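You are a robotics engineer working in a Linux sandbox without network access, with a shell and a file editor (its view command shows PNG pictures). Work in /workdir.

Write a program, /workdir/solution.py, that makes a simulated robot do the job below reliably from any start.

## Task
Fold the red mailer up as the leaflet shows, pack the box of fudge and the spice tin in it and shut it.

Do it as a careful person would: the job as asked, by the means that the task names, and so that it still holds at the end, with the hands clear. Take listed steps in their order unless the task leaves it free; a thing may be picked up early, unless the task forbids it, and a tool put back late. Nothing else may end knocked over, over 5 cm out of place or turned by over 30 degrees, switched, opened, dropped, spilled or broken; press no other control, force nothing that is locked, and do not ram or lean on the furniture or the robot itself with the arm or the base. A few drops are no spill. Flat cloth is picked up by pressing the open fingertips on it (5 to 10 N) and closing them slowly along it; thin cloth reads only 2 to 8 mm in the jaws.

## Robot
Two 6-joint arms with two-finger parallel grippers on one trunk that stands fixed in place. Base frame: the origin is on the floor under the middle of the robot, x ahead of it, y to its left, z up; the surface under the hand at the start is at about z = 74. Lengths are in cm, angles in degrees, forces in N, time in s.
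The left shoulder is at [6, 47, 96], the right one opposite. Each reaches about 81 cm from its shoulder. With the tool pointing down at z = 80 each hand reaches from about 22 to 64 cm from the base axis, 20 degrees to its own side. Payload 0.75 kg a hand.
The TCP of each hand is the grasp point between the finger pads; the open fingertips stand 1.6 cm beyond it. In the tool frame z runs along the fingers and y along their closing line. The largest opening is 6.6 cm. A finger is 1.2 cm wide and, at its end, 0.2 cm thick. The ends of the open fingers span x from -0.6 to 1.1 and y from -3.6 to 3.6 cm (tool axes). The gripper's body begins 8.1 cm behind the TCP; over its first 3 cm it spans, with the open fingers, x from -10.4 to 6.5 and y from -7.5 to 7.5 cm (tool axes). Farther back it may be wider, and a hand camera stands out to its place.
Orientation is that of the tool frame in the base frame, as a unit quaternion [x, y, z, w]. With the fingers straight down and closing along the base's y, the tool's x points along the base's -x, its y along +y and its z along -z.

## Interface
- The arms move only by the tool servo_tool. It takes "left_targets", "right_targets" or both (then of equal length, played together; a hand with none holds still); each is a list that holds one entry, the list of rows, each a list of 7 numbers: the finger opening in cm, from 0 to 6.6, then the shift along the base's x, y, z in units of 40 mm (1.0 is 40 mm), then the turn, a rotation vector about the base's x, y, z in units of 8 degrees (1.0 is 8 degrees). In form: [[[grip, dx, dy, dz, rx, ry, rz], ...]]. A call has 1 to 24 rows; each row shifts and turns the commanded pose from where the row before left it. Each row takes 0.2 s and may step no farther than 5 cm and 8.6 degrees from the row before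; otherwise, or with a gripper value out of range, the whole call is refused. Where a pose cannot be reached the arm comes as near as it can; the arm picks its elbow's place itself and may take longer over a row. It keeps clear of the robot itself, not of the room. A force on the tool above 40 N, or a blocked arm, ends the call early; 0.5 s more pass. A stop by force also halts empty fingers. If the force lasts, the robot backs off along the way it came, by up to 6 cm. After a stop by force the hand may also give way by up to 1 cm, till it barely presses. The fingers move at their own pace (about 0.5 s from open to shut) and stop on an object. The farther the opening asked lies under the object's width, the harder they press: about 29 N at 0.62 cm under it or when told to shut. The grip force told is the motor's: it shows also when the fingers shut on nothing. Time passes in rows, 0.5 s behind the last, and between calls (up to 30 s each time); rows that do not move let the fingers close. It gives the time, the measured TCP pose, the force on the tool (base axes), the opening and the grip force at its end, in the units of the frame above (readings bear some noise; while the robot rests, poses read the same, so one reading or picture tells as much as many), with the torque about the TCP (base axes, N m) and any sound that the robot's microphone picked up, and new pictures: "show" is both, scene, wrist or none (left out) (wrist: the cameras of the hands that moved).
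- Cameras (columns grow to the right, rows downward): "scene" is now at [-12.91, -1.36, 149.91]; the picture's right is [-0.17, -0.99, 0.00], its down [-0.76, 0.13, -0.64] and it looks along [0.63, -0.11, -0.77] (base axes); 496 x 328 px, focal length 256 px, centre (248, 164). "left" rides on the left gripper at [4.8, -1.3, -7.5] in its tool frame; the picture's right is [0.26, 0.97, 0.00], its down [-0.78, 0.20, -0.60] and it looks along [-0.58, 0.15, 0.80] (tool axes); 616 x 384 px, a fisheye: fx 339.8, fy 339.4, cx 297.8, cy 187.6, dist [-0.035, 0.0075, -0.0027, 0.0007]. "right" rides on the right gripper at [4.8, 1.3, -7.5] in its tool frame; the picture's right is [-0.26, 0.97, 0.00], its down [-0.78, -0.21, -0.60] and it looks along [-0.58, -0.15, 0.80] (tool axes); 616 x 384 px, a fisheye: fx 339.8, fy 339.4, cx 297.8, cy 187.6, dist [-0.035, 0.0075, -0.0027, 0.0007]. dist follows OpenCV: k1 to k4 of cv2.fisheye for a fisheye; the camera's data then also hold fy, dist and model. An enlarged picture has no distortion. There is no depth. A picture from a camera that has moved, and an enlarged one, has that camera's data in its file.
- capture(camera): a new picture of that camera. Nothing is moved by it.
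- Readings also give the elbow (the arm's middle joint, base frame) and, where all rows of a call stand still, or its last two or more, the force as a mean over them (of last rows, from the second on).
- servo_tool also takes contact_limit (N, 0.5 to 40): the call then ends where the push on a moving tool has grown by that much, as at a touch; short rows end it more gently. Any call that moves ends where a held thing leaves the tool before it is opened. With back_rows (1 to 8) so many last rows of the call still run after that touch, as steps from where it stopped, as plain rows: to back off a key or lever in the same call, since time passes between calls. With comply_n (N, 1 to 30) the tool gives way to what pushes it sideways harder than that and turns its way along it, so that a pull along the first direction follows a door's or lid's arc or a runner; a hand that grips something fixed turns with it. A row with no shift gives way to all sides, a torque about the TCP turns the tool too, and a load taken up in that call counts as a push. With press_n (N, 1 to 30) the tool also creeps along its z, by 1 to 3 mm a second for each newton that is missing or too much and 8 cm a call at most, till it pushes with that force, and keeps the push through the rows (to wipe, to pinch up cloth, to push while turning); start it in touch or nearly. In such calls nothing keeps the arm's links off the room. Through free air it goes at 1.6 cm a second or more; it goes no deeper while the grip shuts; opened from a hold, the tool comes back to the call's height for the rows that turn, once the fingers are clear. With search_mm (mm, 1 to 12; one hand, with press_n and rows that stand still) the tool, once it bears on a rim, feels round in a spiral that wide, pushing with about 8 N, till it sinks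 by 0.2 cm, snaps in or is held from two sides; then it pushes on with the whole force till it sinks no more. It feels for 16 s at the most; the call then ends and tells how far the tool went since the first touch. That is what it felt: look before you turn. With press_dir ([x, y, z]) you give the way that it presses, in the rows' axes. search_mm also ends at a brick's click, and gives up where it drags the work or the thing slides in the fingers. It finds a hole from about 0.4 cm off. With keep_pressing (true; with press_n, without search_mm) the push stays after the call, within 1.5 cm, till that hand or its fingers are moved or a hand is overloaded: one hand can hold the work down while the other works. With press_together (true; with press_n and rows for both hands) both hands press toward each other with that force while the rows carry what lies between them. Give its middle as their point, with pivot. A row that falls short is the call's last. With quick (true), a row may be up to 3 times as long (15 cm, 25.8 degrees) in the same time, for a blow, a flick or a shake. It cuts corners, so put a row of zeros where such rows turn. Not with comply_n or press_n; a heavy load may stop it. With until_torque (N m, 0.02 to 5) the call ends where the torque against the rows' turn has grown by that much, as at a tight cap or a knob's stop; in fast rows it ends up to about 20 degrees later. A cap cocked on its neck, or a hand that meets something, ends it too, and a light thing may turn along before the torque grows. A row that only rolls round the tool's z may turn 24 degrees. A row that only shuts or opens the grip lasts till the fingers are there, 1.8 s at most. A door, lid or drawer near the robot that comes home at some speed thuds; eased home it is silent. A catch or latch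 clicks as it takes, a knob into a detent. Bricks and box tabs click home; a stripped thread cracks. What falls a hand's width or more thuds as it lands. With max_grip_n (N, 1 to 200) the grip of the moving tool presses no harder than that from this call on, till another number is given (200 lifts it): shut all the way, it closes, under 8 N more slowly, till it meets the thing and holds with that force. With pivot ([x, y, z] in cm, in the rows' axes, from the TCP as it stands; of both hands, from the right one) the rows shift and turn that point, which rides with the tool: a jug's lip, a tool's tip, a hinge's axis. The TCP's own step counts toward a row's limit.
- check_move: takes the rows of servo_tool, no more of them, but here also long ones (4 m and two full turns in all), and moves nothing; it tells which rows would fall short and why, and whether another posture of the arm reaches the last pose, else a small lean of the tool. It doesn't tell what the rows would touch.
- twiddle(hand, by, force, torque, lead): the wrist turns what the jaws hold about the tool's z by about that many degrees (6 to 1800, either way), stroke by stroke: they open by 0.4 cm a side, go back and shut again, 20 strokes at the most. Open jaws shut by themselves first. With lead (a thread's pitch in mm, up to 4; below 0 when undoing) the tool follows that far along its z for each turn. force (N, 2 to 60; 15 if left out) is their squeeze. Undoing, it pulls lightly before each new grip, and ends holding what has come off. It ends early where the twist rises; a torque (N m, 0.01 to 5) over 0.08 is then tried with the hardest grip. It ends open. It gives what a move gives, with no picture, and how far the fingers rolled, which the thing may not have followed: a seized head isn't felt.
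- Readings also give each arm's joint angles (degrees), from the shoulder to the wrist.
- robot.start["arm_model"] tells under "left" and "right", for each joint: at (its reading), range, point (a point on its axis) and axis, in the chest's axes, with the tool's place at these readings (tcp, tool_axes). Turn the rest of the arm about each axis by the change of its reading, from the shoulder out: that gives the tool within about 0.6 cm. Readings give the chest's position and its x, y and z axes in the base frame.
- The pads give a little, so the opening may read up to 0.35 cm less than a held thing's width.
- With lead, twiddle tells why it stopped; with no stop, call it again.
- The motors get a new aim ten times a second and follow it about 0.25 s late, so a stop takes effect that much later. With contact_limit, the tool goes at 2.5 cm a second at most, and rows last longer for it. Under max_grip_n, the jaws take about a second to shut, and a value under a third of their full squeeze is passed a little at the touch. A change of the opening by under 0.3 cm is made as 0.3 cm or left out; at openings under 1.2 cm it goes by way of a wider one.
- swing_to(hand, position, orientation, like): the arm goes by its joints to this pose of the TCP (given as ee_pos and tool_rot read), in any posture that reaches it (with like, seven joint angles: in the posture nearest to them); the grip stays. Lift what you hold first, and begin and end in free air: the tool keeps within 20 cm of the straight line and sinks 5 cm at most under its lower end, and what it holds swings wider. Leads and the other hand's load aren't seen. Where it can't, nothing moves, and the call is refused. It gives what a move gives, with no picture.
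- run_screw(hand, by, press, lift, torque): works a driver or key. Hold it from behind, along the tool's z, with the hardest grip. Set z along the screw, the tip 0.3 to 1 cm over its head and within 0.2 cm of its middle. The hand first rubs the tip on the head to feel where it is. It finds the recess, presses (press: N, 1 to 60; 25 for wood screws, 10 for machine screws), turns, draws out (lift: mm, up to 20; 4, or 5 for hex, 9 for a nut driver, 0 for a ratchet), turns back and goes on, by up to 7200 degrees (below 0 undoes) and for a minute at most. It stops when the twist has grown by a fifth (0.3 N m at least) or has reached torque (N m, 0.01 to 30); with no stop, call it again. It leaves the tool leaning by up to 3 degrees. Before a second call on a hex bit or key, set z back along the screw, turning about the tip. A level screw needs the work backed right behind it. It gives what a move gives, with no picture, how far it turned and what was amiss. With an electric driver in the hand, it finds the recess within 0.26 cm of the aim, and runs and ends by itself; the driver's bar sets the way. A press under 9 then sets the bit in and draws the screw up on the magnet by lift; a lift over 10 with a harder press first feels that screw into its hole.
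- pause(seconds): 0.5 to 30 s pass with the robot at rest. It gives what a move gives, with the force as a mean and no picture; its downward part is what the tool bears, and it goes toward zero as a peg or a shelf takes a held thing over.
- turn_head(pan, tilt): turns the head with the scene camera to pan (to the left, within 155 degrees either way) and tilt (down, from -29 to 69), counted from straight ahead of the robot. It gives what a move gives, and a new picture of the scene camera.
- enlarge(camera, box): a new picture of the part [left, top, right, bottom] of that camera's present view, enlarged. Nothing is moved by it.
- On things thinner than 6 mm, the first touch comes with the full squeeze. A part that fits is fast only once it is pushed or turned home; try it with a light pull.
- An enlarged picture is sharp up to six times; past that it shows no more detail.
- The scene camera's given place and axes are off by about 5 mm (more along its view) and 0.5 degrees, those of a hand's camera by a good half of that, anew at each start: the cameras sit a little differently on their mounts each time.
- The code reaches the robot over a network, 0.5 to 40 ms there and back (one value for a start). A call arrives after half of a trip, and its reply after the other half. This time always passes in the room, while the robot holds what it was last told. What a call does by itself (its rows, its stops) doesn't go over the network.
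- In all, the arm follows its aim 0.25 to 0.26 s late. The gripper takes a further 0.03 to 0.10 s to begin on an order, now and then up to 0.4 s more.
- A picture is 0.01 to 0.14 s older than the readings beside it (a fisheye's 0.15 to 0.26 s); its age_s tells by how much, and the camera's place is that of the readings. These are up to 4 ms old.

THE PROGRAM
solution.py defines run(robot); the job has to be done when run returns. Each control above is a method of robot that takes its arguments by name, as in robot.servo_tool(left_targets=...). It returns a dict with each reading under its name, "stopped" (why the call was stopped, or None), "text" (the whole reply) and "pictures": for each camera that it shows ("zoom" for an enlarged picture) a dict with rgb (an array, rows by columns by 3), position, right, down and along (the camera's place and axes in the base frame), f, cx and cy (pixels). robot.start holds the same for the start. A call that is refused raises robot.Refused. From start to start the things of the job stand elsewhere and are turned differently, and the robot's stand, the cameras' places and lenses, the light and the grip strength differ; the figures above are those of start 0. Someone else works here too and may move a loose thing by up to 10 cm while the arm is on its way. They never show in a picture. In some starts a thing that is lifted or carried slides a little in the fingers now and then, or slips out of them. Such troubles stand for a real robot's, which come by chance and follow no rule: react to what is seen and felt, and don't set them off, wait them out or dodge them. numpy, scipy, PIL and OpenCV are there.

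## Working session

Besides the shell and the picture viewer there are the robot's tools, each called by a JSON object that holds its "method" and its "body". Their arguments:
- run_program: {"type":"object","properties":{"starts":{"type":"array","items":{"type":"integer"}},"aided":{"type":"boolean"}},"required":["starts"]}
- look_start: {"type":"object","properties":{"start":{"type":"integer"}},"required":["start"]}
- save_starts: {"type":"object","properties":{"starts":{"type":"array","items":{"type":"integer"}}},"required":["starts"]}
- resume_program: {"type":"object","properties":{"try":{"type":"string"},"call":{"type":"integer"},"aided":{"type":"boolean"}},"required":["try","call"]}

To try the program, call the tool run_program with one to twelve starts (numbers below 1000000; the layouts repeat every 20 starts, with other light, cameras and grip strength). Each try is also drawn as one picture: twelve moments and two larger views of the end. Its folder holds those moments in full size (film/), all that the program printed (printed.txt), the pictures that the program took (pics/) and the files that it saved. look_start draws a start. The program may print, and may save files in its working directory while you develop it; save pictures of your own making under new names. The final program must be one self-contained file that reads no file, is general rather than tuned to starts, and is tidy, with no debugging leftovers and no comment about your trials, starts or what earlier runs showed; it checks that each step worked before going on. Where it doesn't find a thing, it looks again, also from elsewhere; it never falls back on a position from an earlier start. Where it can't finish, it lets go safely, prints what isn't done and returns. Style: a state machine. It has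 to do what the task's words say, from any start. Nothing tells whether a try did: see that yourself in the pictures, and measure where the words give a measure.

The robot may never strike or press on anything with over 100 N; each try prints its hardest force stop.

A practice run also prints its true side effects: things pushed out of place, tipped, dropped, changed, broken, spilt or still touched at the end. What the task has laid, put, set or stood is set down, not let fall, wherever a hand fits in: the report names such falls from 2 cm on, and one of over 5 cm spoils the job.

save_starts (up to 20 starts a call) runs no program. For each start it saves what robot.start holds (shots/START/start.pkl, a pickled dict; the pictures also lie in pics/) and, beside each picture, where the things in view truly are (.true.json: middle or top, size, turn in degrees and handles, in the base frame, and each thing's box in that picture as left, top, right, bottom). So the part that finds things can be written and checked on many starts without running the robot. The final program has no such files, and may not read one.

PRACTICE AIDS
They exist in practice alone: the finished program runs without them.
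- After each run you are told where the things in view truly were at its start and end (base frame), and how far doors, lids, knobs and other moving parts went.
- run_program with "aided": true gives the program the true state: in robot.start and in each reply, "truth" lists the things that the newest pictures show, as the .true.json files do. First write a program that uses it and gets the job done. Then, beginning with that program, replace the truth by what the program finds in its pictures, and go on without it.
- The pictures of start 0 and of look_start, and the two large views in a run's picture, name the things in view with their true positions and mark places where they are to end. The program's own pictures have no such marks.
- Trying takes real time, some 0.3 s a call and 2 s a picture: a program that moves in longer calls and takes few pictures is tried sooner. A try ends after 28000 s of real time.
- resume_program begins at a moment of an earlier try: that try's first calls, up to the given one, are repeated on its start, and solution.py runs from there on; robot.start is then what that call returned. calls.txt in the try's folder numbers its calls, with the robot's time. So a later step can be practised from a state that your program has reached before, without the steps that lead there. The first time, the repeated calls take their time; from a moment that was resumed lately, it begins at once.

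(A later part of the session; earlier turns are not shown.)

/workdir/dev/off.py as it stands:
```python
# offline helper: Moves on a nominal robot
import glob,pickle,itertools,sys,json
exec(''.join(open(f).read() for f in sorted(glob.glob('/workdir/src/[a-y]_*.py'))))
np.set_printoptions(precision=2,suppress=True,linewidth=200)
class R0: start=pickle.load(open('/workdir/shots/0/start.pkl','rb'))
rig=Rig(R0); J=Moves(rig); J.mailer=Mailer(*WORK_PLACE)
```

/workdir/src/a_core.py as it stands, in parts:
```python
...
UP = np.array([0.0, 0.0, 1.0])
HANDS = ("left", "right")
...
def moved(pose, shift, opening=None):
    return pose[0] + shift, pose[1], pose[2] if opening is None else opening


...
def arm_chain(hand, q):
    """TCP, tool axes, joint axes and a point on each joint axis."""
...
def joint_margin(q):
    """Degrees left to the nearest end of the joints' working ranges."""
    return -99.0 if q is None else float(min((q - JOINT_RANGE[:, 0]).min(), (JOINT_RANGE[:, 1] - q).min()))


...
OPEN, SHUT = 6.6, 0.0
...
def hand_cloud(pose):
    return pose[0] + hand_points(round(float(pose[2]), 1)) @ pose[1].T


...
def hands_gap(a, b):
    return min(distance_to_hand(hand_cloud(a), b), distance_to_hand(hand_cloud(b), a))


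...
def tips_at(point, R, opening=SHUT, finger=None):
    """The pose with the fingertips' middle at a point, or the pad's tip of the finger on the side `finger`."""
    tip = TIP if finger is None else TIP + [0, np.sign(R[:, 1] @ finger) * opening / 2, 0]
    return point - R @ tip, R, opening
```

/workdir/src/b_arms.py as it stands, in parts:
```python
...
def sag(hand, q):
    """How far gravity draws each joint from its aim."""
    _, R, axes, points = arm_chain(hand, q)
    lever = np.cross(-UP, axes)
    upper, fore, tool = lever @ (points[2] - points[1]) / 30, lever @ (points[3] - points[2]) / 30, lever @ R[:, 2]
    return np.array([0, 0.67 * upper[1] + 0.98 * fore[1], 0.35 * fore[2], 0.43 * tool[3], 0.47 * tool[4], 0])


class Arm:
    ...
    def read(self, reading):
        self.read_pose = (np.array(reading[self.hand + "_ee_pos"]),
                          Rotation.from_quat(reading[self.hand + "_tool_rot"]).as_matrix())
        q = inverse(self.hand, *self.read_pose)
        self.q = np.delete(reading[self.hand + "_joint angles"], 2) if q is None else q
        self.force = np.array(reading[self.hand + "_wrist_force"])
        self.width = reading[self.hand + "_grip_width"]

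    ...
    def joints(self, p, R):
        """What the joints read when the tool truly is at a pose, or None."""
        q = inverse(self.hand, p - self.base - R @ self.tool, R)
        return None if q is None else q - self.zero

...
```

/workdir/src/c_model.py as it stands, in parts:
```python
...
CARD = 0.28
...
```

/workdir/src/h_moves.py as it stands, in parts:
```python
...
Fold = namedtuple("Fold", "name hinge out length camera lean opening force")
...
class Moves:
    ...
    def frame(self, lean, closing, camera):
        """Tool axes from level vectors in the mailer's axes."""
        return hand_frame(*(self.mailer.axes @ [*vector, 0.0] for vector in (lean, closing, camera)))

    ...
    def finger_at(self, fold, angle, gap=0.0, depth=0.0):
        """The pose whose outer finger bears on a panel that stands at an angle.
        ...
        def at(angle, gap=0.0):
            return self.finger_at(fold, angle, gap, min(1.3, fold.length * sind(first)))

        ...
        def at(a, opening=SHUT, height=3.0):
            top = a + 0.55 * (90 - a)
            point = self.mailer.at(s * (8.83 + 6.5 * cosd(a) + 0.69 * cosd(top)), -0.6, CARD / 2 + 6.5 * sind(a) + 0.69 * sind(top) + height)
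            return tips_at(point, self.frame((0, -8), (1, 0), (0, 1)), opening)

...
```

```bash
cd /workdir && cut -c1-170 runs/024_start20/log.txt | head -32; cat > /tmp/k.py <<'EOF'
exec(open('/workdir/dev/off.py').read())
D=pickle.load(open('/workdir/runs/024_start20/data.pkl','rb'))
for hand in HANDS:
    X=[];Y=[]
    for h,qc,q,F,T,k in D:
        if h!=hand: continue
        p,R,ax,pts=arm_chain(h,q); tau=np.cross(ax,p-pts)@F/100+ax@T
        X.append(q-qc-sag(h,q)); Y.append(tau)
    X=np.array(X);Y=np.array(Y)
    for j in range(6):
        k,b=np.polyfit(X[:,j],Y[:,j],1); print(hand,j,'K Nm/deg %.3f Nm/rad %.0f b %.2f rms %.3f range %.2f'%(k,k*57.3,b,np.std(Y[:,j]-k*X[:,j]),np.ptp(Y[:,j])))
EOF
python3 /tmp/k.py
```

```text
left [ 0.   0.  -0.5] p [24.44 32.98 76.16] dq [-0.15  1.44  0.25 -0.33 -1.37 -0.09] F [-1.1  0.1  1.6] T [0.08, 0.1, 0.04] None
left [ 0.   0.  -0.5] p [24.45 32.98 76.16] dq [-0.14  2.64  0.24 -0.45 -2.55  0.05] F [ 0.  -0.4  1.1] T [0.03, 0.09, 0.02] None
left [ 0.   0.  -0.5] p [24.46 32.99 76.15] dq [-0.1   3.82  0.18 -0.57 -3.68  0.22] F [-0.4  0.8  2.2] T [0.05, 0.06, -0.01] None
left [ 0.   0.  -0.5] p [24.46 32.99 76.14] dq [-0.1   5.01  0.11 -0.72 -4.79  0.38] F [-1.5 -1.   1.7] T [0.06, 0.1, 0.02] None
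left [ 0.   0.  -0.5] p [24.47 32.99 76.14] dq [-0.09  6.22  0.03 -0.87 -5.92  0.56] F [-0.6 -0.2  1.6] T [0.06, 0.07, -0.02] None
left [0.5 0.  0. ] p [24.76 33.05 76.18] dq [-0.26  6.46 -0.47 -0.91 -5.55  0.42] F [-1.5  0.7  0.7] T [-0.05, -0.09, 0.05] None
left [0.5 0.  0. ] p [25.26 33.05 76.19] dq [-0.25  6.38 -0.47 -0.91 -5.48  0.42] F [-2.1  1.8  1. ] T [-0.05, -0.1, 0.02] None
left [-0.5  0.   0. ] p [24.99 33.14 76.12] dq [ 0.18  6.06  0.04 -0.75 -6.    0.8 ] F [ 0.8 -0.5  0.8] T [0.06, 0.06, 0.01] None
left [-0.5  0.   0. ] p [24.37 33.2  75.98] dq [ 0.17  5.82  0.02 -0.89 -6.09  0.92] F [ 2.  -1.3 -0.9] T [0.06, 0.07, 0.0] None
left [-0.5  0.   0. ] p [23.82 33.22 75.84] dq [ 0.11  5.55  0.07 -0.83 -6.09  0.88] F [ 2.1 -0.5 -0.6] T [0.09, 0.1, 0.01] None
left [-0.5  0.   0. ] p [23.32 33.25 75.79] dq [ 0.13  5.4   0.27 -0.76 -6.49  0.92] F [ 2.6 -0.2 -1.2] T [0.08, 0.08, 0.0] None
left [0.5 0.  0. ] p [23.52 33.35 75.85] dq [-0.11  5.82 -0.5  -0.81 -5.92  0.71] F [-1.6  0.5 -1.6] T [0.04, -0.04, -0.01] None
left [0.5 0.  0. ] p [24.13 33.22 75.96] dq [-0.22  6.02 -0.49 -0.7  -5.66  0.34] F [-1.4  1.1 -1.3] T [-0.04, -0.06, -0.01] None
left [0.  0.5 0. ] p [24.37 33.55 75.96] dq [-0.11  5.76  0.2  -1.02 -6.22  0.67] F [ 0.4 -1.  -1. ] T [0.06, 0.08, 0.04] None
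left [0.  0.5 0. ] p [24.26 34.19 75.81] dq [-0.01  5.64 -0.15 -1.   -5.74  1.01] F [ 2.4 -1.2 -1.7] T [0.06, 0.09, 0.03] None
left [ 0.  -0.5  0. ] p [24.09 33.9  75.81] dq [ 0.14  5.81 -0.69 -0.86 -5.37  1.33] F [-0.2  0.9 -1.9] T [-0.02, -0.03, -0.01] None
left [ 0.  -0.5  0. ] p [24.24 33.29 75.95] dq [ 0.03  6.13 -0.74 -0.48 -5.04  0.79] F [-0.7  1.5  0.3] T [-0.08, -0.07, -0.06] None
left [ 0.  -0.5  0. ] p [24.37 32.69 76.09] dq [-0.04  6.32 -0.58 -0.24 -5.16  0.66] F [-1.9  1.3  0.3] T [-0.06, -0.09, -0.03] None
left [ 0.  -0.5  0. ] p [24.47 32.23 76.1 ] dq [ 0.19  6.26 -0.55 -0.17 -5.01  0.82] F [-1.5  1.5  1.7] T [-0.09, -0.11, -0.02] None
left [0.  0.5 0. ] p [24.51 32.43 76.11] dq [-0.3   6.1  -0.02 -0.32 -5.51  0.31] F [ 1.3 -1.2 -0.7] T [0.04, -0.02, 0.02] None
left [0.  0.5 0. ] p [24.39 32.82 75.99] dq [-0.64  5.79  0.18 -0.6  -5.75  0.17] F [ 0.3 -0.5  0.9] T [0.09, 0.05, 0.0] None
left [0.  0.  0.7] p [24.37 33.03 76.37] dq [-0.32  4.99  0.26 -0.32 -5.36  0.29] F [ 0.5 -0.9 -3.1] T [-0.08, -0.09, -0.02] None
left [0.  0.  0.7] p [24.36 33.05 77.06] dq [-0.29  4.96  0.26 -0.29 -5.23  0.29] F [ 0.6 -0.7 -2.4] T [-0.04, -0.09, -0.02] None
left [0.  0.  0.7] p [24.28 33.12 77.78] dq [-0.31  4.95  0.34 -0.19 -5.52  0.26] F [ 1.4 -1.2 -2.6] T [-0.08, -0.09, -0.02] None
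left [0.  0.  0.7] p [24.21 33.21 78.39] dq [-0.24  4.81  0.22 -0.13 -5.25  0.19] F [ 0.5  0.3 -2.7] T [-0.01, -0.06, -0.04] None
left [0.  0.  0.7] p [24.11 33.3  79.04] dq [-0.25  4.68  0.21 -0.04 -5.34  0.1 ] F [ 0.   0.2 -2.2] T [-0.05, -0.11, -0.04] None
right [ 0.   0.  -0.5] p [ 40.31 -21.4   75.59] dq [ 0.14  0.04 -0.65 -0.25 -0.4   0.23] F [-3.4 -4.   4.6] T [-0.03, 0.08, 0.04] None
right [ 0.   0.  -0.5] p [ 40.33 -21.39  75.57] dq [ 0.1   0.72 -0.73 -0.11 -0.87  0.08] F [-11.1  -9.5  18.9] T [-0.01, 0.18, 0.05] None
right [ 0.   0.  -0.5] p [ 40.35 -21.39  75.56] dq [ 0.12  1.37 -0.71 -0.11 -1.53  0.1 ] F [-15.  -12.8  28.4] T [0.02, 0.27, 0.09] None
   [servo_tool t=124.8 rows=6] r tips=[ 40.53 -21.9   74.09] F=[-0.6 -0.2  0.7] g=0.0 
      >> stopped in row 4 (right hand): the force on the tool passed its limit at 42 N (the readings are from after the stop); the commanded pose is now the measured one
right [ 0.   0.  -0.5] p [ 40.59 -21.39  75.62] dq [ 0.29  2.05 -0.58 -0.03 -1.99  0.21] F [-0.6 -0.2  0.7] T [0.04, -0.1, 0.02] stopped in row 4 (right hand): the force 
left 0 K Nm/deg 0.272 Nm/rad 16 b -0.03 rms 0.119 range 0.70
left 1 K Nm/deg -0.035 Nm/rad -2 b -0.13 rms 0.286 range 0.95
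left 2 K Nm/deg 1.125 Nm/rad 64 b 0.12 rms 0.476 range 2.09
left 3 K Nm/deg 0.043 Nm/rad 2 b -0.03 rms 0.065 range 0.31
left 4 K Nm/deg -0.098 Nm/rad -6 b 0.51 rms 0.264 range 0.98
left 5 K Nm/deg 0.004 Nm/rad 0 b 0.00 rms 0.025 range 0.11
right 0 K Nm/deg 2.029 Nm/rad 116 b 0.34 rms 0.351 range 4.15
right 1 K Nm/deg 0.367 Nm/rad 21 b -0.97 rms 2.500 range 8.97
right 2 K Nm/deg 4.665 Nm/rad 267 b -2.08 rms 1.007 range 7.96
right 3 K Nm/deg 1.419 Nm/rad 81 b -0.21 rms 0.154 range 1.37
right 4 K Nm/deg -1.068 Nm/rad -61 b 2.40 rms 1.241 range 5.98
right 5 K Nm/deg 0.026 Nm/rad 1 b -0.01 rms 0.031 range 0.14
```

```bash
cd /workdir && cat > /tmp/s2.py <<'EOF'
exec(open('/workdir/dev/off.py').read())
out=[]
for ul,ll,uh,lh,lv,vh in itertools.product((-2.3,),(8,15,22,28),(0.5,1.5,2.5,3.5),(24,30),(0,8),(3.0,)):
    f=Fold('front',(ul,-5.4),(0,-1),6.5,(1,0),(-ll,-9),OPEN,6)
    ps=[J.finger_at(f,a,0,1.3*(a>10)) for a in (0,40,70,100,125,142)]; ps.append(moved(ps[-3],4*UP))
    p=tips_at(J.mailer.at(uh,vh,CARD),J.frame((lh,lv),(0,1),(-1,0)))
    g=min(hands_gap(p,q) for q in ps)
    out.append((uh-ul,-round(g,1),ll,lh,lv,round(min(joint_margin(rig['left'].joints(*q[:2])) for q in ps)),round(joint_margin(rig['right'].joints(*p[:2]))),round(min(map(platform_gap,ps)),1),round(hand_cloud(ps[0])[:,2].min()-74,2)))
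for o in sorted(out):
    if o[1]<-0.7: print(o)
EOF
python3 /tmp/s2.py
```

```text
(2.8, -1.6, 28, 30, 8, -1, 8, 2.0, np.float64(-0.44))
(2.8, -1.5, 28, 30, 0, -1, 12, 2.0, np.float64(-0.44))
(2.8, -1.2, 22, 30, 8, 1, 8, 1.9, np.float64(-0.37))
(2.8, -1.0, 22, 30, 0, 1, 12, 1.9, np.float64(-0.37))
(3.8, -2.6, 28, 30, 8, -1, 10, 2.0, np.float64(-0.44))
(3.8, -2.5, 28, 30, 0, -1, 14, 2.0, np.float64(-0.44))
(3.8, -2.1, 22, 30, 8, 1, 10, 1.9, np.float64(-0.37))
(3.8, -1.9, 22, 30, 0, 1, 14, 1.9, np.float64(-0.37))
(3.8, -1.5, 28, 24, 8, -1, 8, 2.0, np.float64(-0.44))
(3.8, -1.4, 28, 24, 0, -1, 12, 2.0, np.float64(-0.44))
(3.8, -0.9, 22, 24, 8, 1, 8, 1.9, np.float64(-0.37))
(3.8, -0.8, 15, 30, 8, 10, 10, 1.9, np.float64(-0.28))
(3.8, -0.8, 22, 24, 0, 1, 12, 1.9, np.float64(-0.37))
(4.8, -3.6, 28, 30, 8, -1, 11, 2.0, np.float64(-0.44))
(4.8, -3.5, 28, 30, 0, -1, 15, 2.0, np.float64(-0.44))
(4.8, -2.9, 22, 30, 8, 1, 11, 1.9, np.float64(-0.37))
(4.8, -2.8, 22, 30, 0, 1, 15, 1.9, np.float64(-0.37))
(4.8, -2.5, 28, 24, 8, -1, 9, 2.0, np.float64(-0.44))
(4.8, -2.4, 28, 24, 0, -1, 13, 2.0, np.float64(-0.44))
(4.8, -1.8, 22, 24, 8, 1, 9, 1.9, np.float64(-0.37))
(4.8, -1.7, 15, 30, 8, 10, 11, 1.9, np.float64(-0.28))
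(4.8, -1.6, 22, 24, 0, 1, 13, 1.9, np.float64(-0.37))
(4.8, -1.5, 15, 30, 0, 10, 15, 1.9, np.float64(-0.28))
(5.8, -4.6, 28, 30, 8, -1, 13, 2.0, np.float64(-0.44))
(5.8, -4.5, 28, 30, 0, -1, 16, 2.0, np.float64(-0.44))
(5.8, -3.8, 22, 30, 8, 1, 13, 1.9, np.float64(-0.37))
(5.8, -3.6, 22, 30, 0, 1, 16, 1.9, np.float64(-0.37))
(5.8, -3.5, 28, 24, 8, -1, 11, 2.0, np.float64(-0.44))
(5.8, -3.4, 28, 24, 0, -1, 15, 2.0, np.float64(-0.44))
(5.8, -2.7, 22, 24, 8, 1, 11, 1.9, np.float64(-0.37))
(5.8, -2.5, 15, 30, 8, 10, 13, 1.9, np.float64(-0.28))
(5.8, -2.5, 22, 24, 0, 1, 15, 1.9, np.float64(-0.37))
(5.8, -2.3, 15, 30, 0, 10, 16, 1.9, np.float64(-0.28))
(5.8, -1.4, 15, 24, 8, 10, 11, 1.9, np.float64(-0.28))
(5.8, -1.2, 8, 30, 8, 8, 13, 1.9, np.float64(-0.18))
(5.8, -1.2, 15, 24, 0, 10, 15, 1.9, np.float64(-0.28))
(5.8, -1.1, 8, 30, 0, 8, 16, 1.9, np.float64(-0.18))
```

```bash
cd /workdir; ls; ls src dev; wc -l src/* dev/e10.py; ls runs | tail -5
```

```text
__pycache__
dev
geo0.py
pics
runs
shots
solution.py
src
start0
dev:
aid.py
aid2.py
build.sh
cal1.py
cal2.py
cal3.py
cal4.py
e1.py
e10.py
e11.py
e12.py
e13.py
e14.py
e2.py
e3.py
e4.py
e5.py
e6.py
e7.py
e8.py
e9.py
fake.py
fit1.py
fit2.py
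fit3.py
fk.sh
gr.py
kin.py
lib0.py
log.sh
model.py
mont.py
off.py
plat.pkl
rect.py
state
top.py
views.py
watchdog.py

src:
a_core.py
b_arms.py
c_model.py
d_calib.py
e_eyes.py
h_moves.py
  216 src/a_core.py
  205 src/b_arms.py
  132 src/c_model.py
  189 src/d_calib.py
   61 src/e_eyes.py
  325 src/h_moves.py
   41 dev/e10.py
 1169 total
021_start20
022_start13
022_start20
023_start20
024_start20
```

```bash
cd /workdir; cat src/h_moves.py
```

```text
# --------------------------------------------------------------------------
# Moves on the mailer
# --------------------------------------------------------------------------
HAND_OF = {"L": "left", "R": "right"}
OTHER = {"left": "right", "right": "left", "L": "R", "R": "L"}
WORK_PLACE = (36.8, 5.5, -90.0)
HOLD = 21
EAR_WALL = 85.0

Fold = namedtuple("Fold", "name hinge out length camera lean opening force")


def toward_shoulder(hand, point):
    return unit((SHOULDER[hand] - point) * [1, 1, 0])


class Moves:
    """What the hands can do to the mailer."""

    def __init__(self, rig):
        self.rig = rig
        self.eyes = Eyes(rig)
        self.mailer = None

    def look(self, *hands, slack=0.8, loose=None):
        self.mailer = self.eyes.follow_mailer(self.mailer, hands, slack, loose)
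        return self.mailer

    def rest_pose(self, hand):
        s = -MIRROR[hand]
        return np.array([31.0, 5.0 + 27.0 * s, 95.0]), hand_frame([0, 0, 0], [1, 0, 0], [0, -s, 0]), self.rig[hand].grip

    def rise(self, *hands, height=84.0):
        """Straight up until the fingertips are at a height."""
        low = [hand for hand in hands if self.rig[hand].tips[2] < height - 0.5]
        if low:
            self.rig.follow({hand: through([self.rig[hand].pose, moved(self.rig[hand].pose, UP * (height - self.rig[hand].tips[2]))], 2.5)
                             for hand in low}, free=True)

    def withdraw(self, *hands):
        self.rise(*hands)
        self.rig.travel({hand: self.rest_pose(hand) for hand in hands})

    def come_down(self, poses, above=0.7, height=83.0):
        """Bring hands from above to a little over some poses."""
        ways = {}
        for hand, pose in poses.items():
            high = moved(pose, UP * max(above + 1, height - (pose[0] + pose[1] @ TIP)[2]))
            ways[hand] = self.rig[hand].joint_way(high) + through([high, moved(pose, UP * (above + 1))], 2.5)
        self.rig.follow(ways, free=True)
        self.rig.follow({hand: through([self.rig[hand].target, moved(pose, UP * above)], 0.6) for hand, pose in poses.items()}, free=True)

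    def bear_down(self, hand, force, keep=False):
        direction = unit(-UP + 0.3 * toward_shoulder(hand, self.rig[hand].tips))
        self.rig.press(hand, force, direction, **({"keep_pressing": True} if keep else {}))

    def frame(self, lean, closing, camera):
        """Tool axes from level vectors in the mailer's axes."""
        return hand_frame(*(self.mailer.axes @ [*vector, 0.0] for vector in (lean, closing, camera)))

    def hold_base(self, hand, spot, R):
        """Pin the base to the table with shut fingers."""
        self.come_down({hand: tips_at(self.mailer.at(*spot, CARD), R)}, above=0.5)
        self.bear_down(hand, HOLD, keep=True)

    def slide_blank(self, goal):
        """Slide the flat blank toward a place with a fingertip of each hand on it."""
        m = self.mailer
        turn = wrap(goal.yaw - m.yaw)
        count = int(np.ceil(max(np.hypot(goal.x - m.x, goal.y - m.y) / 0.8, abs(turn) / 2.0, 1)))
        places = [Mailer(m.x + (goal.x - m.x) * f, m.y + (goal.y - m.y) * f, m.yaw + turn * f) for f in np.linspace(0, 1, count + 1)]
        spots = [(0, 0), (0, 17), (0, 25)] + [(s * u, v) for s in (-1, 1) for u, v in ((12, 0), (19, 0), (5, 0), (10.5, 17.5))]

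        def way(hand, spot, lean):
            out = []
            for place in places:
                point = place.at(*spot, CARD)
                back = toward_shoulder(hand, point)
                out.append(tips_at(point, hand_frame(lean * back, np.cross(UP, back), back)))
            return out

        options = {hand: [] for hand in HANDS}
        for hand in HANDS:
            for spot in spots:
                for lean in (0, 15, 30):
                    poses = way(hand, spot, lean)
                    if self.rig[hand].can_reach(poses[::4] + [poses[-1], moved(poses[0], 8 * UP), moved(poses[-1], 8 * UP)], 5):
                        options[hand].append((spot, lean, poses))
                        break
        pairs = [(min(np.hypot(*np.subtract(a[0], b[0])), 32) - 0.1 * (a[1] + b[1]), a[2], b[2])
                 for a in options["left"] for b in options["right"]
                 if min(hands_gap(a[2][k], b[2][k]) for k in (0, count // 2, count)) > 2.5 and a[2][0][0][1] > b[2][0][0][1]]
        if not pairs:
            raise Trouble("found no way to slide the blank")
        ways = dict(zip(HANDS, max(pairs, key=lambda pair: pair[0])[1:]))
        self.come_down({hand: ways[hand][0] for hand in HANDS}, above=0.5)
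        for hand in HANDS:
            self.bear_down(hand, 9)
        depth = {hand: self.rig[hand].tips[2] - TABLE - CARD for hand in HANDS}
        ways = {hand: [moved(pose, UP * depth[hand]) for pose in ways[hand][1:]] for hand in HANDS}
        for _ in range(4):
            self.rig.follow(ways, settle=1, press_n=9, press_dir=[0.0, 0.0, -1.0])
            self.note("sliding")
            if max(np.linalg.norm((ways[hand][-1][0] - self.rig[hand].pose[0])[:2]) for hand in HANDS) < 0.3:
                break
            ways = {hand: through([self.rig[hand].pose, ways[hand][-1]], 0.5) for hand in HANDS}
        self.rise(*HANDS)

    def finger_at(self, fold, angle, gap=0.0, depth=0.0):
        """The pose whose outer finger bears on a panel that stands at an angle.

        The fingertip reaches past the panel's edge by depth; gap keeps the pad away from the panel.
        """
        m = self.mailer
        out, R = m.axes @ [*fold.out, 0.0], self.frame(fold.lean, fold.out, fold.camera)
        along, face = out * cosd(angle) + UP * sind(angle), out * sind(angle) - UP * cosd(angle)
        point = m.at(*fold.hinge, CARD / 2) + fold.length * along + CARD / 2 * face
        if angle < 90 - np.dot(fold.lean, fold.out):
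            point = point + depth * R[:, 2] + gap * out
        else:
            point = point - depth * along + gap * face
        return tips_at(point, R, fold.opening, out)

    def edge_angle(self, fold):
        """How steeply the line from a crease to the free edge beyond it rises."""
        R, t = self.mailer.panel_poses()[fold.name]
        edge = R @ [*(np.array(fold.hinge) + fold.length * np.array(fold.out)), 0.0] + t - self.mailer.at(*fold.hinge, CARD / 2)
        return np.degrees(np.arctan2(edge[2], edge @ self.mailer.axes @ [*fold.out, 0.0]))

    def lift_edge(self, hand, fold, last):
        """Set a fingertip on the table beside a panel, press its pad against the edge and rise; says whether the edge came along."""
        arm, first = self.rig[hand], max(0.0, self.edge_angle(fold))
        inward = -self.mailer.axes @ [*fold.out, 0.0]

        def at(angle, gap=0.0):
            return self.finger_at(fold, angle, gap, min(1.3, fold.length * sind(first)))

        self.rig.line(hand, moved(at(first, 0.7), 0.9 * UP), moved(at(first, 0.35), 0.5 * UP), step=0.5, free=True)
        if fold.length * sind(first) < 1.5:
            self.rig.press(hand, 3.0, -UP, rows=9)
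        for _ in range(4):
            self.rig.press(hand, fold.force, unit(inward - 0.08 * UP), rows=7)
            gap = (at(first)[0] - arm.pose[0]) @ inward
            print(f"      gap {gap:.2f} height {arm.pose[0][2]-at(first)[0][2]:.2f} F {f1(arm.force,0)}")
            if gap < 0.05:
                break
        heights = fold.length * sind(first) + np.r_[0.1, 0.25, np.arange(0.5, fold.length * (sind(last) - sind(first)), 0.3)]
        way = [moved(arm.pose, at(a)[0] - at(first)[0]) for a in np.degrees(np.arcsin(heights / fold.length))]
        self.rig.follow({hand: way}, settle=1, press_n=fold.force, press_dir=[float(x) for x in inward])
        print(f"      ahead {(arm.pose[0] - way[-1][0]) @ inward:.2f}")
        self.note("lifted")
        return (arm.pose[0] - way[-1][0]) @ inward < 1.3

    def let_edge_go(self, hand, fold):
        out = self.mailer.axes @ [*fold.out, 0.0]
        arm = self.rig[hand]
        self.rig.line(hand, moved(arm.pose, ((self.finger_at(fold, 0, 0.8)[0] - arm.pose[0]) @ out + 0.8) * out), step=0.8, free=True)
        self.note("let go")

    def get_under(self, hand, fold):
        """Raise a flat panel on a pad; a first lift bends it just enough for the pad to get below its edge."""
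        self.come_down({hand: self.finger_at(fold, max(0.0, self.edge_angle(fold)), 0.8)}, above=1.0)
        for _ in range(5):
            self.look(hand)
            if fold.length * sind(self.edge_angle(fold)) < 0.6:
                self.lift_edge(hand, fold, 36)
            else:
                free = self.rig[hand].offset
                if self.lift_edge(hand, fold, 50):
                    self.rig[hand].offset = free
                    return
            self.let_edge_go(hand, fold)
        raise Trouble(f"could not lift the {fold.name}")

    def lead(self, hand, fold, angle):
        """Push a raised panel on over its crease."""
        depth = min(1.3, fold.length * sind(55) - (self.rig[hand].pose[0] - self.finger_at(fold, 0)[0])[2])
        self.rig.follow({hand: [self.finger_at(fold, a, 0.0, np.interp(a, [55, 80], [max(0.6, depth), 1.3]))
                                for a in (*range(57, int(angle) - 3, 6), angle)]}, settle=2)
        self.note("led")

    def crease(self, hand, fold, angle, seconds):
        """Fold a flat panel well over, hold it there so that the crease sets, and let it come back."""
        self.get_under(hand, fold)
        self.lead(hand, fold, angle)
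        self.rig.call("pause", seconds=seconds)
        self.note("held")
        rest = 0.6 * (angle - 13)
        self.rig.follow({hand: [self.finger_at(fold, a, gap, 1.3) for a, gap in
                                [(a, 0.0) for a in np.arange(angle - 10, rest, -14)] + [(rest, 0.6), (rest, 1.2)]]}, free=True)
        self.rise(hand, height=TABLE + max(10.0, fold.length + 2))

    def raise_side(self, side):
        """Stand an inner wall up, pinch it and draw the outer wall up by it, so that its crease sets."""
        s, hand = SIDES[side], HAND_OF[side]
        fold = Fold("inner " + side, (s * 15.33, -0.3), (s, 0), 6.95, (0, 1), (5 * s, -3), 3.2, 7)
        self.get_under(hand, fold)
        self.lead(hand, fold, 84)

        def at(a, opening=SHUT, height=3.0):
            top = a + 0.55 * (90 - a)
            point = self.mailer.at(s * (8.83 + 6.5 * cosd(a) + 0.69 * cosd(top)), -0.6, CARD / 2 + 6.5 * sind(a) + 0.69 * sind(top) + height)
            return tips_at(point, self.frame((0, -8), (1, 0), (0, 1)), opening)

        out = s * self.mailer.axes[:, 0]
        self.rig.line(hand, moved(at(0, 2.0), -0.7 * out), at(0), step=0.7, settle=3)
        self.note("inner wall pinched")
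        for angles in (np.arange(2, 30, 4), np.arange(31, 60, 5), np.arange(62, 90, 5)):
            self.rig.follow({hand: [at(a) for a in angles]})
            self.note("drawn")
        self.rig.call("pause", seconds=8)
        self.rig.follow({hand: [at(a) for a in np.arange(80, 52, -7)]})
        self.rig.line(hand, at(55, 4.0), at(55, 5.0, 8.0), step=1.5, free=True)
        self.note("side raised")

    def ear_sweep(self, side, camera, lean):
        """Poses that sweep a front ear round with one finger and end pinching it to the standing wall."""
        m, s = self.mailer, SIDES[side]
        _, V, _ = m.axes.T
        up, inward = UP * sind(EAR_WALL) - V * cosd(EAR_WALL), V * sind(EAR_WALL) + UP * cosd(EAR_WALL)
        R = from_rotvec((90 - EAR_WALL) * m.axes[:, 0]) @ self.frame((s * lean, 0), (0, 1), (s * camera, 0))
        return [tips_at(m.at(s * (8.48 + out), -5.4, CARD / 2) + 3.0 * up + ahead * inward, R, opening, V)
                for out, ahead, opening in ((4.0, -2.8, 1.5), (4.0, -0.8, 2.0), (3.9, 0.8, 3.6), (3.2, 2.2, 5.0), (1.8, 3.3, 5.0), (0.2, 3.6, 5.0),
                                            (-1.4, 3.1, 5.0), (-2.4, 2.2, 3.6), (-2.9, 1.2, 2.0), (-2.9, 0.3, SHUT))]

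    def plan_front_ears(self):
        """A posture for each hand in which both reach their sweeps and keep apart."""
        options = {}
        for side, hand in HAND_OF.items():
            postures = [(-1, lean) for lean in (15, 8, 22, 0, 30)] + [(1, lean) for lean in (22, 30, 15, 36)]
            options[side] = [posture for posture in postures for sweep in [self.ear_sweep(side, *posture)]
                             if self.rig[hand].can_reach(sweep + [moved(sweep[0], 7 * UP), moved(sweep[-1], 7 * UP)], 4)]
        for _, left, right in sorted((i + k, a, b) for i, a in enumerate(options["L"]) for k, b in enumerate(options["R"])):
            a, b = self.ear_sweep("L", *left), self.ear_sweep("R", *right)
            if min(hands_gap(moved(x, height * UP), y) for own, other in ((a, b), (b, a)) for x, y in [(own[-2], other[-1])] for height in (0, 3, 7)) > 1.0:
                return {"L": left, "R": right}
        raise Trouble("found no way to fold the front ears")

    def pinch_front_wall(self, side, posture):
        """Take hold of the standing front wall and keep it nearly upright."""
        hand, V = HAND_OF[side], self.mailer.axes[:, 1]
        hold = moved(self.ear_sweep(side, *posture)[-1], -0.3 * V)
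        self.come_down({hand: moved(hold, -1.0 * V, 5.0)}, above=0.0)
        self.rig.line(hand, moved(hold, 0, 1.5), hold, step=0.5, settle=4)

    def fold_front_ear(self, side, posture):
        hand, sweep = HAND_OF[side], self.ear_sweep(side, *posture)
        self.come_down({hand: sweep[0]}, above=0.0)
        for part in (sweep[:4], sweep[3:7], sweep[6:9]):
            self.rig.follow({hand: through(part, 0.8)})
            self.note("sweep")
        self.rig.line(hand, sweep[-1], step=0.5, settle=4)
        self.note("pinched")

    def release_front_wall(self, side, posture):
        hand, sweep = HAND_OF[side], self.ear_sweep(side, *posture)
        self.rig.line(hand, sweep[-2], moved(sweep[-2], 2.0 * self.mailer.axes[:, 1], OPEN), step=0.7, free=True)
        self.rise(hand)

    def back_ear_pinch(self, side, angle, opening=SHUT):
        """The pose that has a back ear between the fingertips when the back wall stands at an angle."""
        R = self.frame((0, np.interp(angle, [0, 62, 87], [10, -5, -25])), (1, 0), (0, 1))
        pivot = self.mailer.at(SIDES[side] * 8.48, 5.4 + 3.0 * (cosd(angle) - sind(angle)), CARD / 2 + 3.0 * (sind(angle) + cosd(angle)))
        return tips_at(pivot + 0.9 * R[:, 2], R, opening)

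    def raise_back_wall(self, side, angle):
        """Pinch a standing back ear lightly, so that it can turn between the pads, and lead the wall up with it."""
        hand = HAND_OF[side]
        self.come_down({hand: self.back_ear_pinch(side, 0, 2.6)}, above=0.0)
        self.rig.follow({hand: [self.back_ear_pinch(side, 0)]}, settle=6, max_grip_n=12)
        self.note("ear pinched")
        for first, last in ((0, 30), (30, 62), (62, angle)):
            if first == 62:
                self.rise(OTHER[hand], height=90.0)
            self.rig.follow({hand: [self.back_ear_pinch(side, a) for a in np.linspace(first, last, 8)[1:]]})
            self.note("back wall")

    def clamp_ears(self, side):
        """Pinch the ears of one side with the fingertips pressed on the base: that holds the mailer and its back wall."""
        s, hand = SIDES[side], HAND_OF[side]
        R = self.frame((0, -18), (1, 0), (0, 1))

        def at(height, opening):
            return tips_at(self.mailer.at(s * 8.48, 1.5, height), R, opening)

        self.come_down({hand: moved(at(2.6, 2.6), -0.5 * s * self.mailer.axes[:, 0])}, above=0.0)
        self.rig.line(hand, at(2.0, 1.2), at(0.9, 1.2), step=0.4, free=True)
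        self.note("straddling")
        self.rig.press(hand, 6, -UP)
        self.rig[hand].grip = SHUT
        self.rig.press(hand, 18, -UP, rows=10, keep_pressing=True, max_grip_n=200)

    def roll_side(self, side):
        """Push a side wall upright and roll its inner wall over the ears, then pinch the two together."""
        s, hand = SIDES[side], HAND_OF[side]
        out = s * self.mailer.axes[:, 0]

        def at(a, bend, lean, opening=None, gap=0.0):
            joints = ((6.5, a), (0.69, a + bend / 2), (4.5, a + bend), (CARD / 2 + gap, a + bend - 90))
            r, z = sum(length * np.array([cosd(angle), sind(angle)]) for length, angle in joints)
            point = self.mailer.at(s * (8.83 + r), -0.5, CARD / 2 + z)
            opening = opening or (0.35 - r) / cosd(lean)
            twist = np.interp(a + bend, [60, 100, 160], [35, 15, 0])
            return tips_at(point, self.frame((s * lean, -8), (s * cosd(twist), -sind(twist)), (0, 1)), opening, -out)

        angles = self.mailer.angles
        first, bent = angles["outer " + side], angles["top " + side] + angles["inner " + side]
        start = at(first, bent, LEAN, OPEN, 3.2)
        self.come_down({hand: moved(start, 1.5 * out)}, above=0.0, height=88.0)
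        self.rig.line(hand, start, free=True)
        self.note("behind the side wall")
        self.rig.follow({hand: [at(a, bent, LEAN, OPEN, np.interp(a, [first, 90], [2.0, 0.3])) for a in np.arange(first, 91, 4)]})
        self.note("upright")
        for lo, hi in ((bent + 5, 50), (50, 95)):
            self.rig.follow({hand: [at(91, bend, LEAN, OPEN, 0.2) for bend in np.arange(lo, hi, 7)]})
            self.note("over")
        for lo, hi in ((97, 135), (139, 175)):
            self.rig.follow({hand: [at(91, bend, np.interp(bend, [110, 165], [LEAN, 0])) for bend in np.arange(lo, hi, 6)]})
            self.note("down")
        R = self.frame((0, -8), (1, 0), (0, 1))
        self.rig.line(hand, tips_at(self.mailer.at(s * 8.48, -0.5, 1.6), R, 1.5), step=0.4)
        self.note("deep")
        self.rig.follow({hand: [moved(self.rig[hand].target, 0, SHUT)]}, settle=5, max_grip_n=200)
        self.note("rolled", [hand])
```

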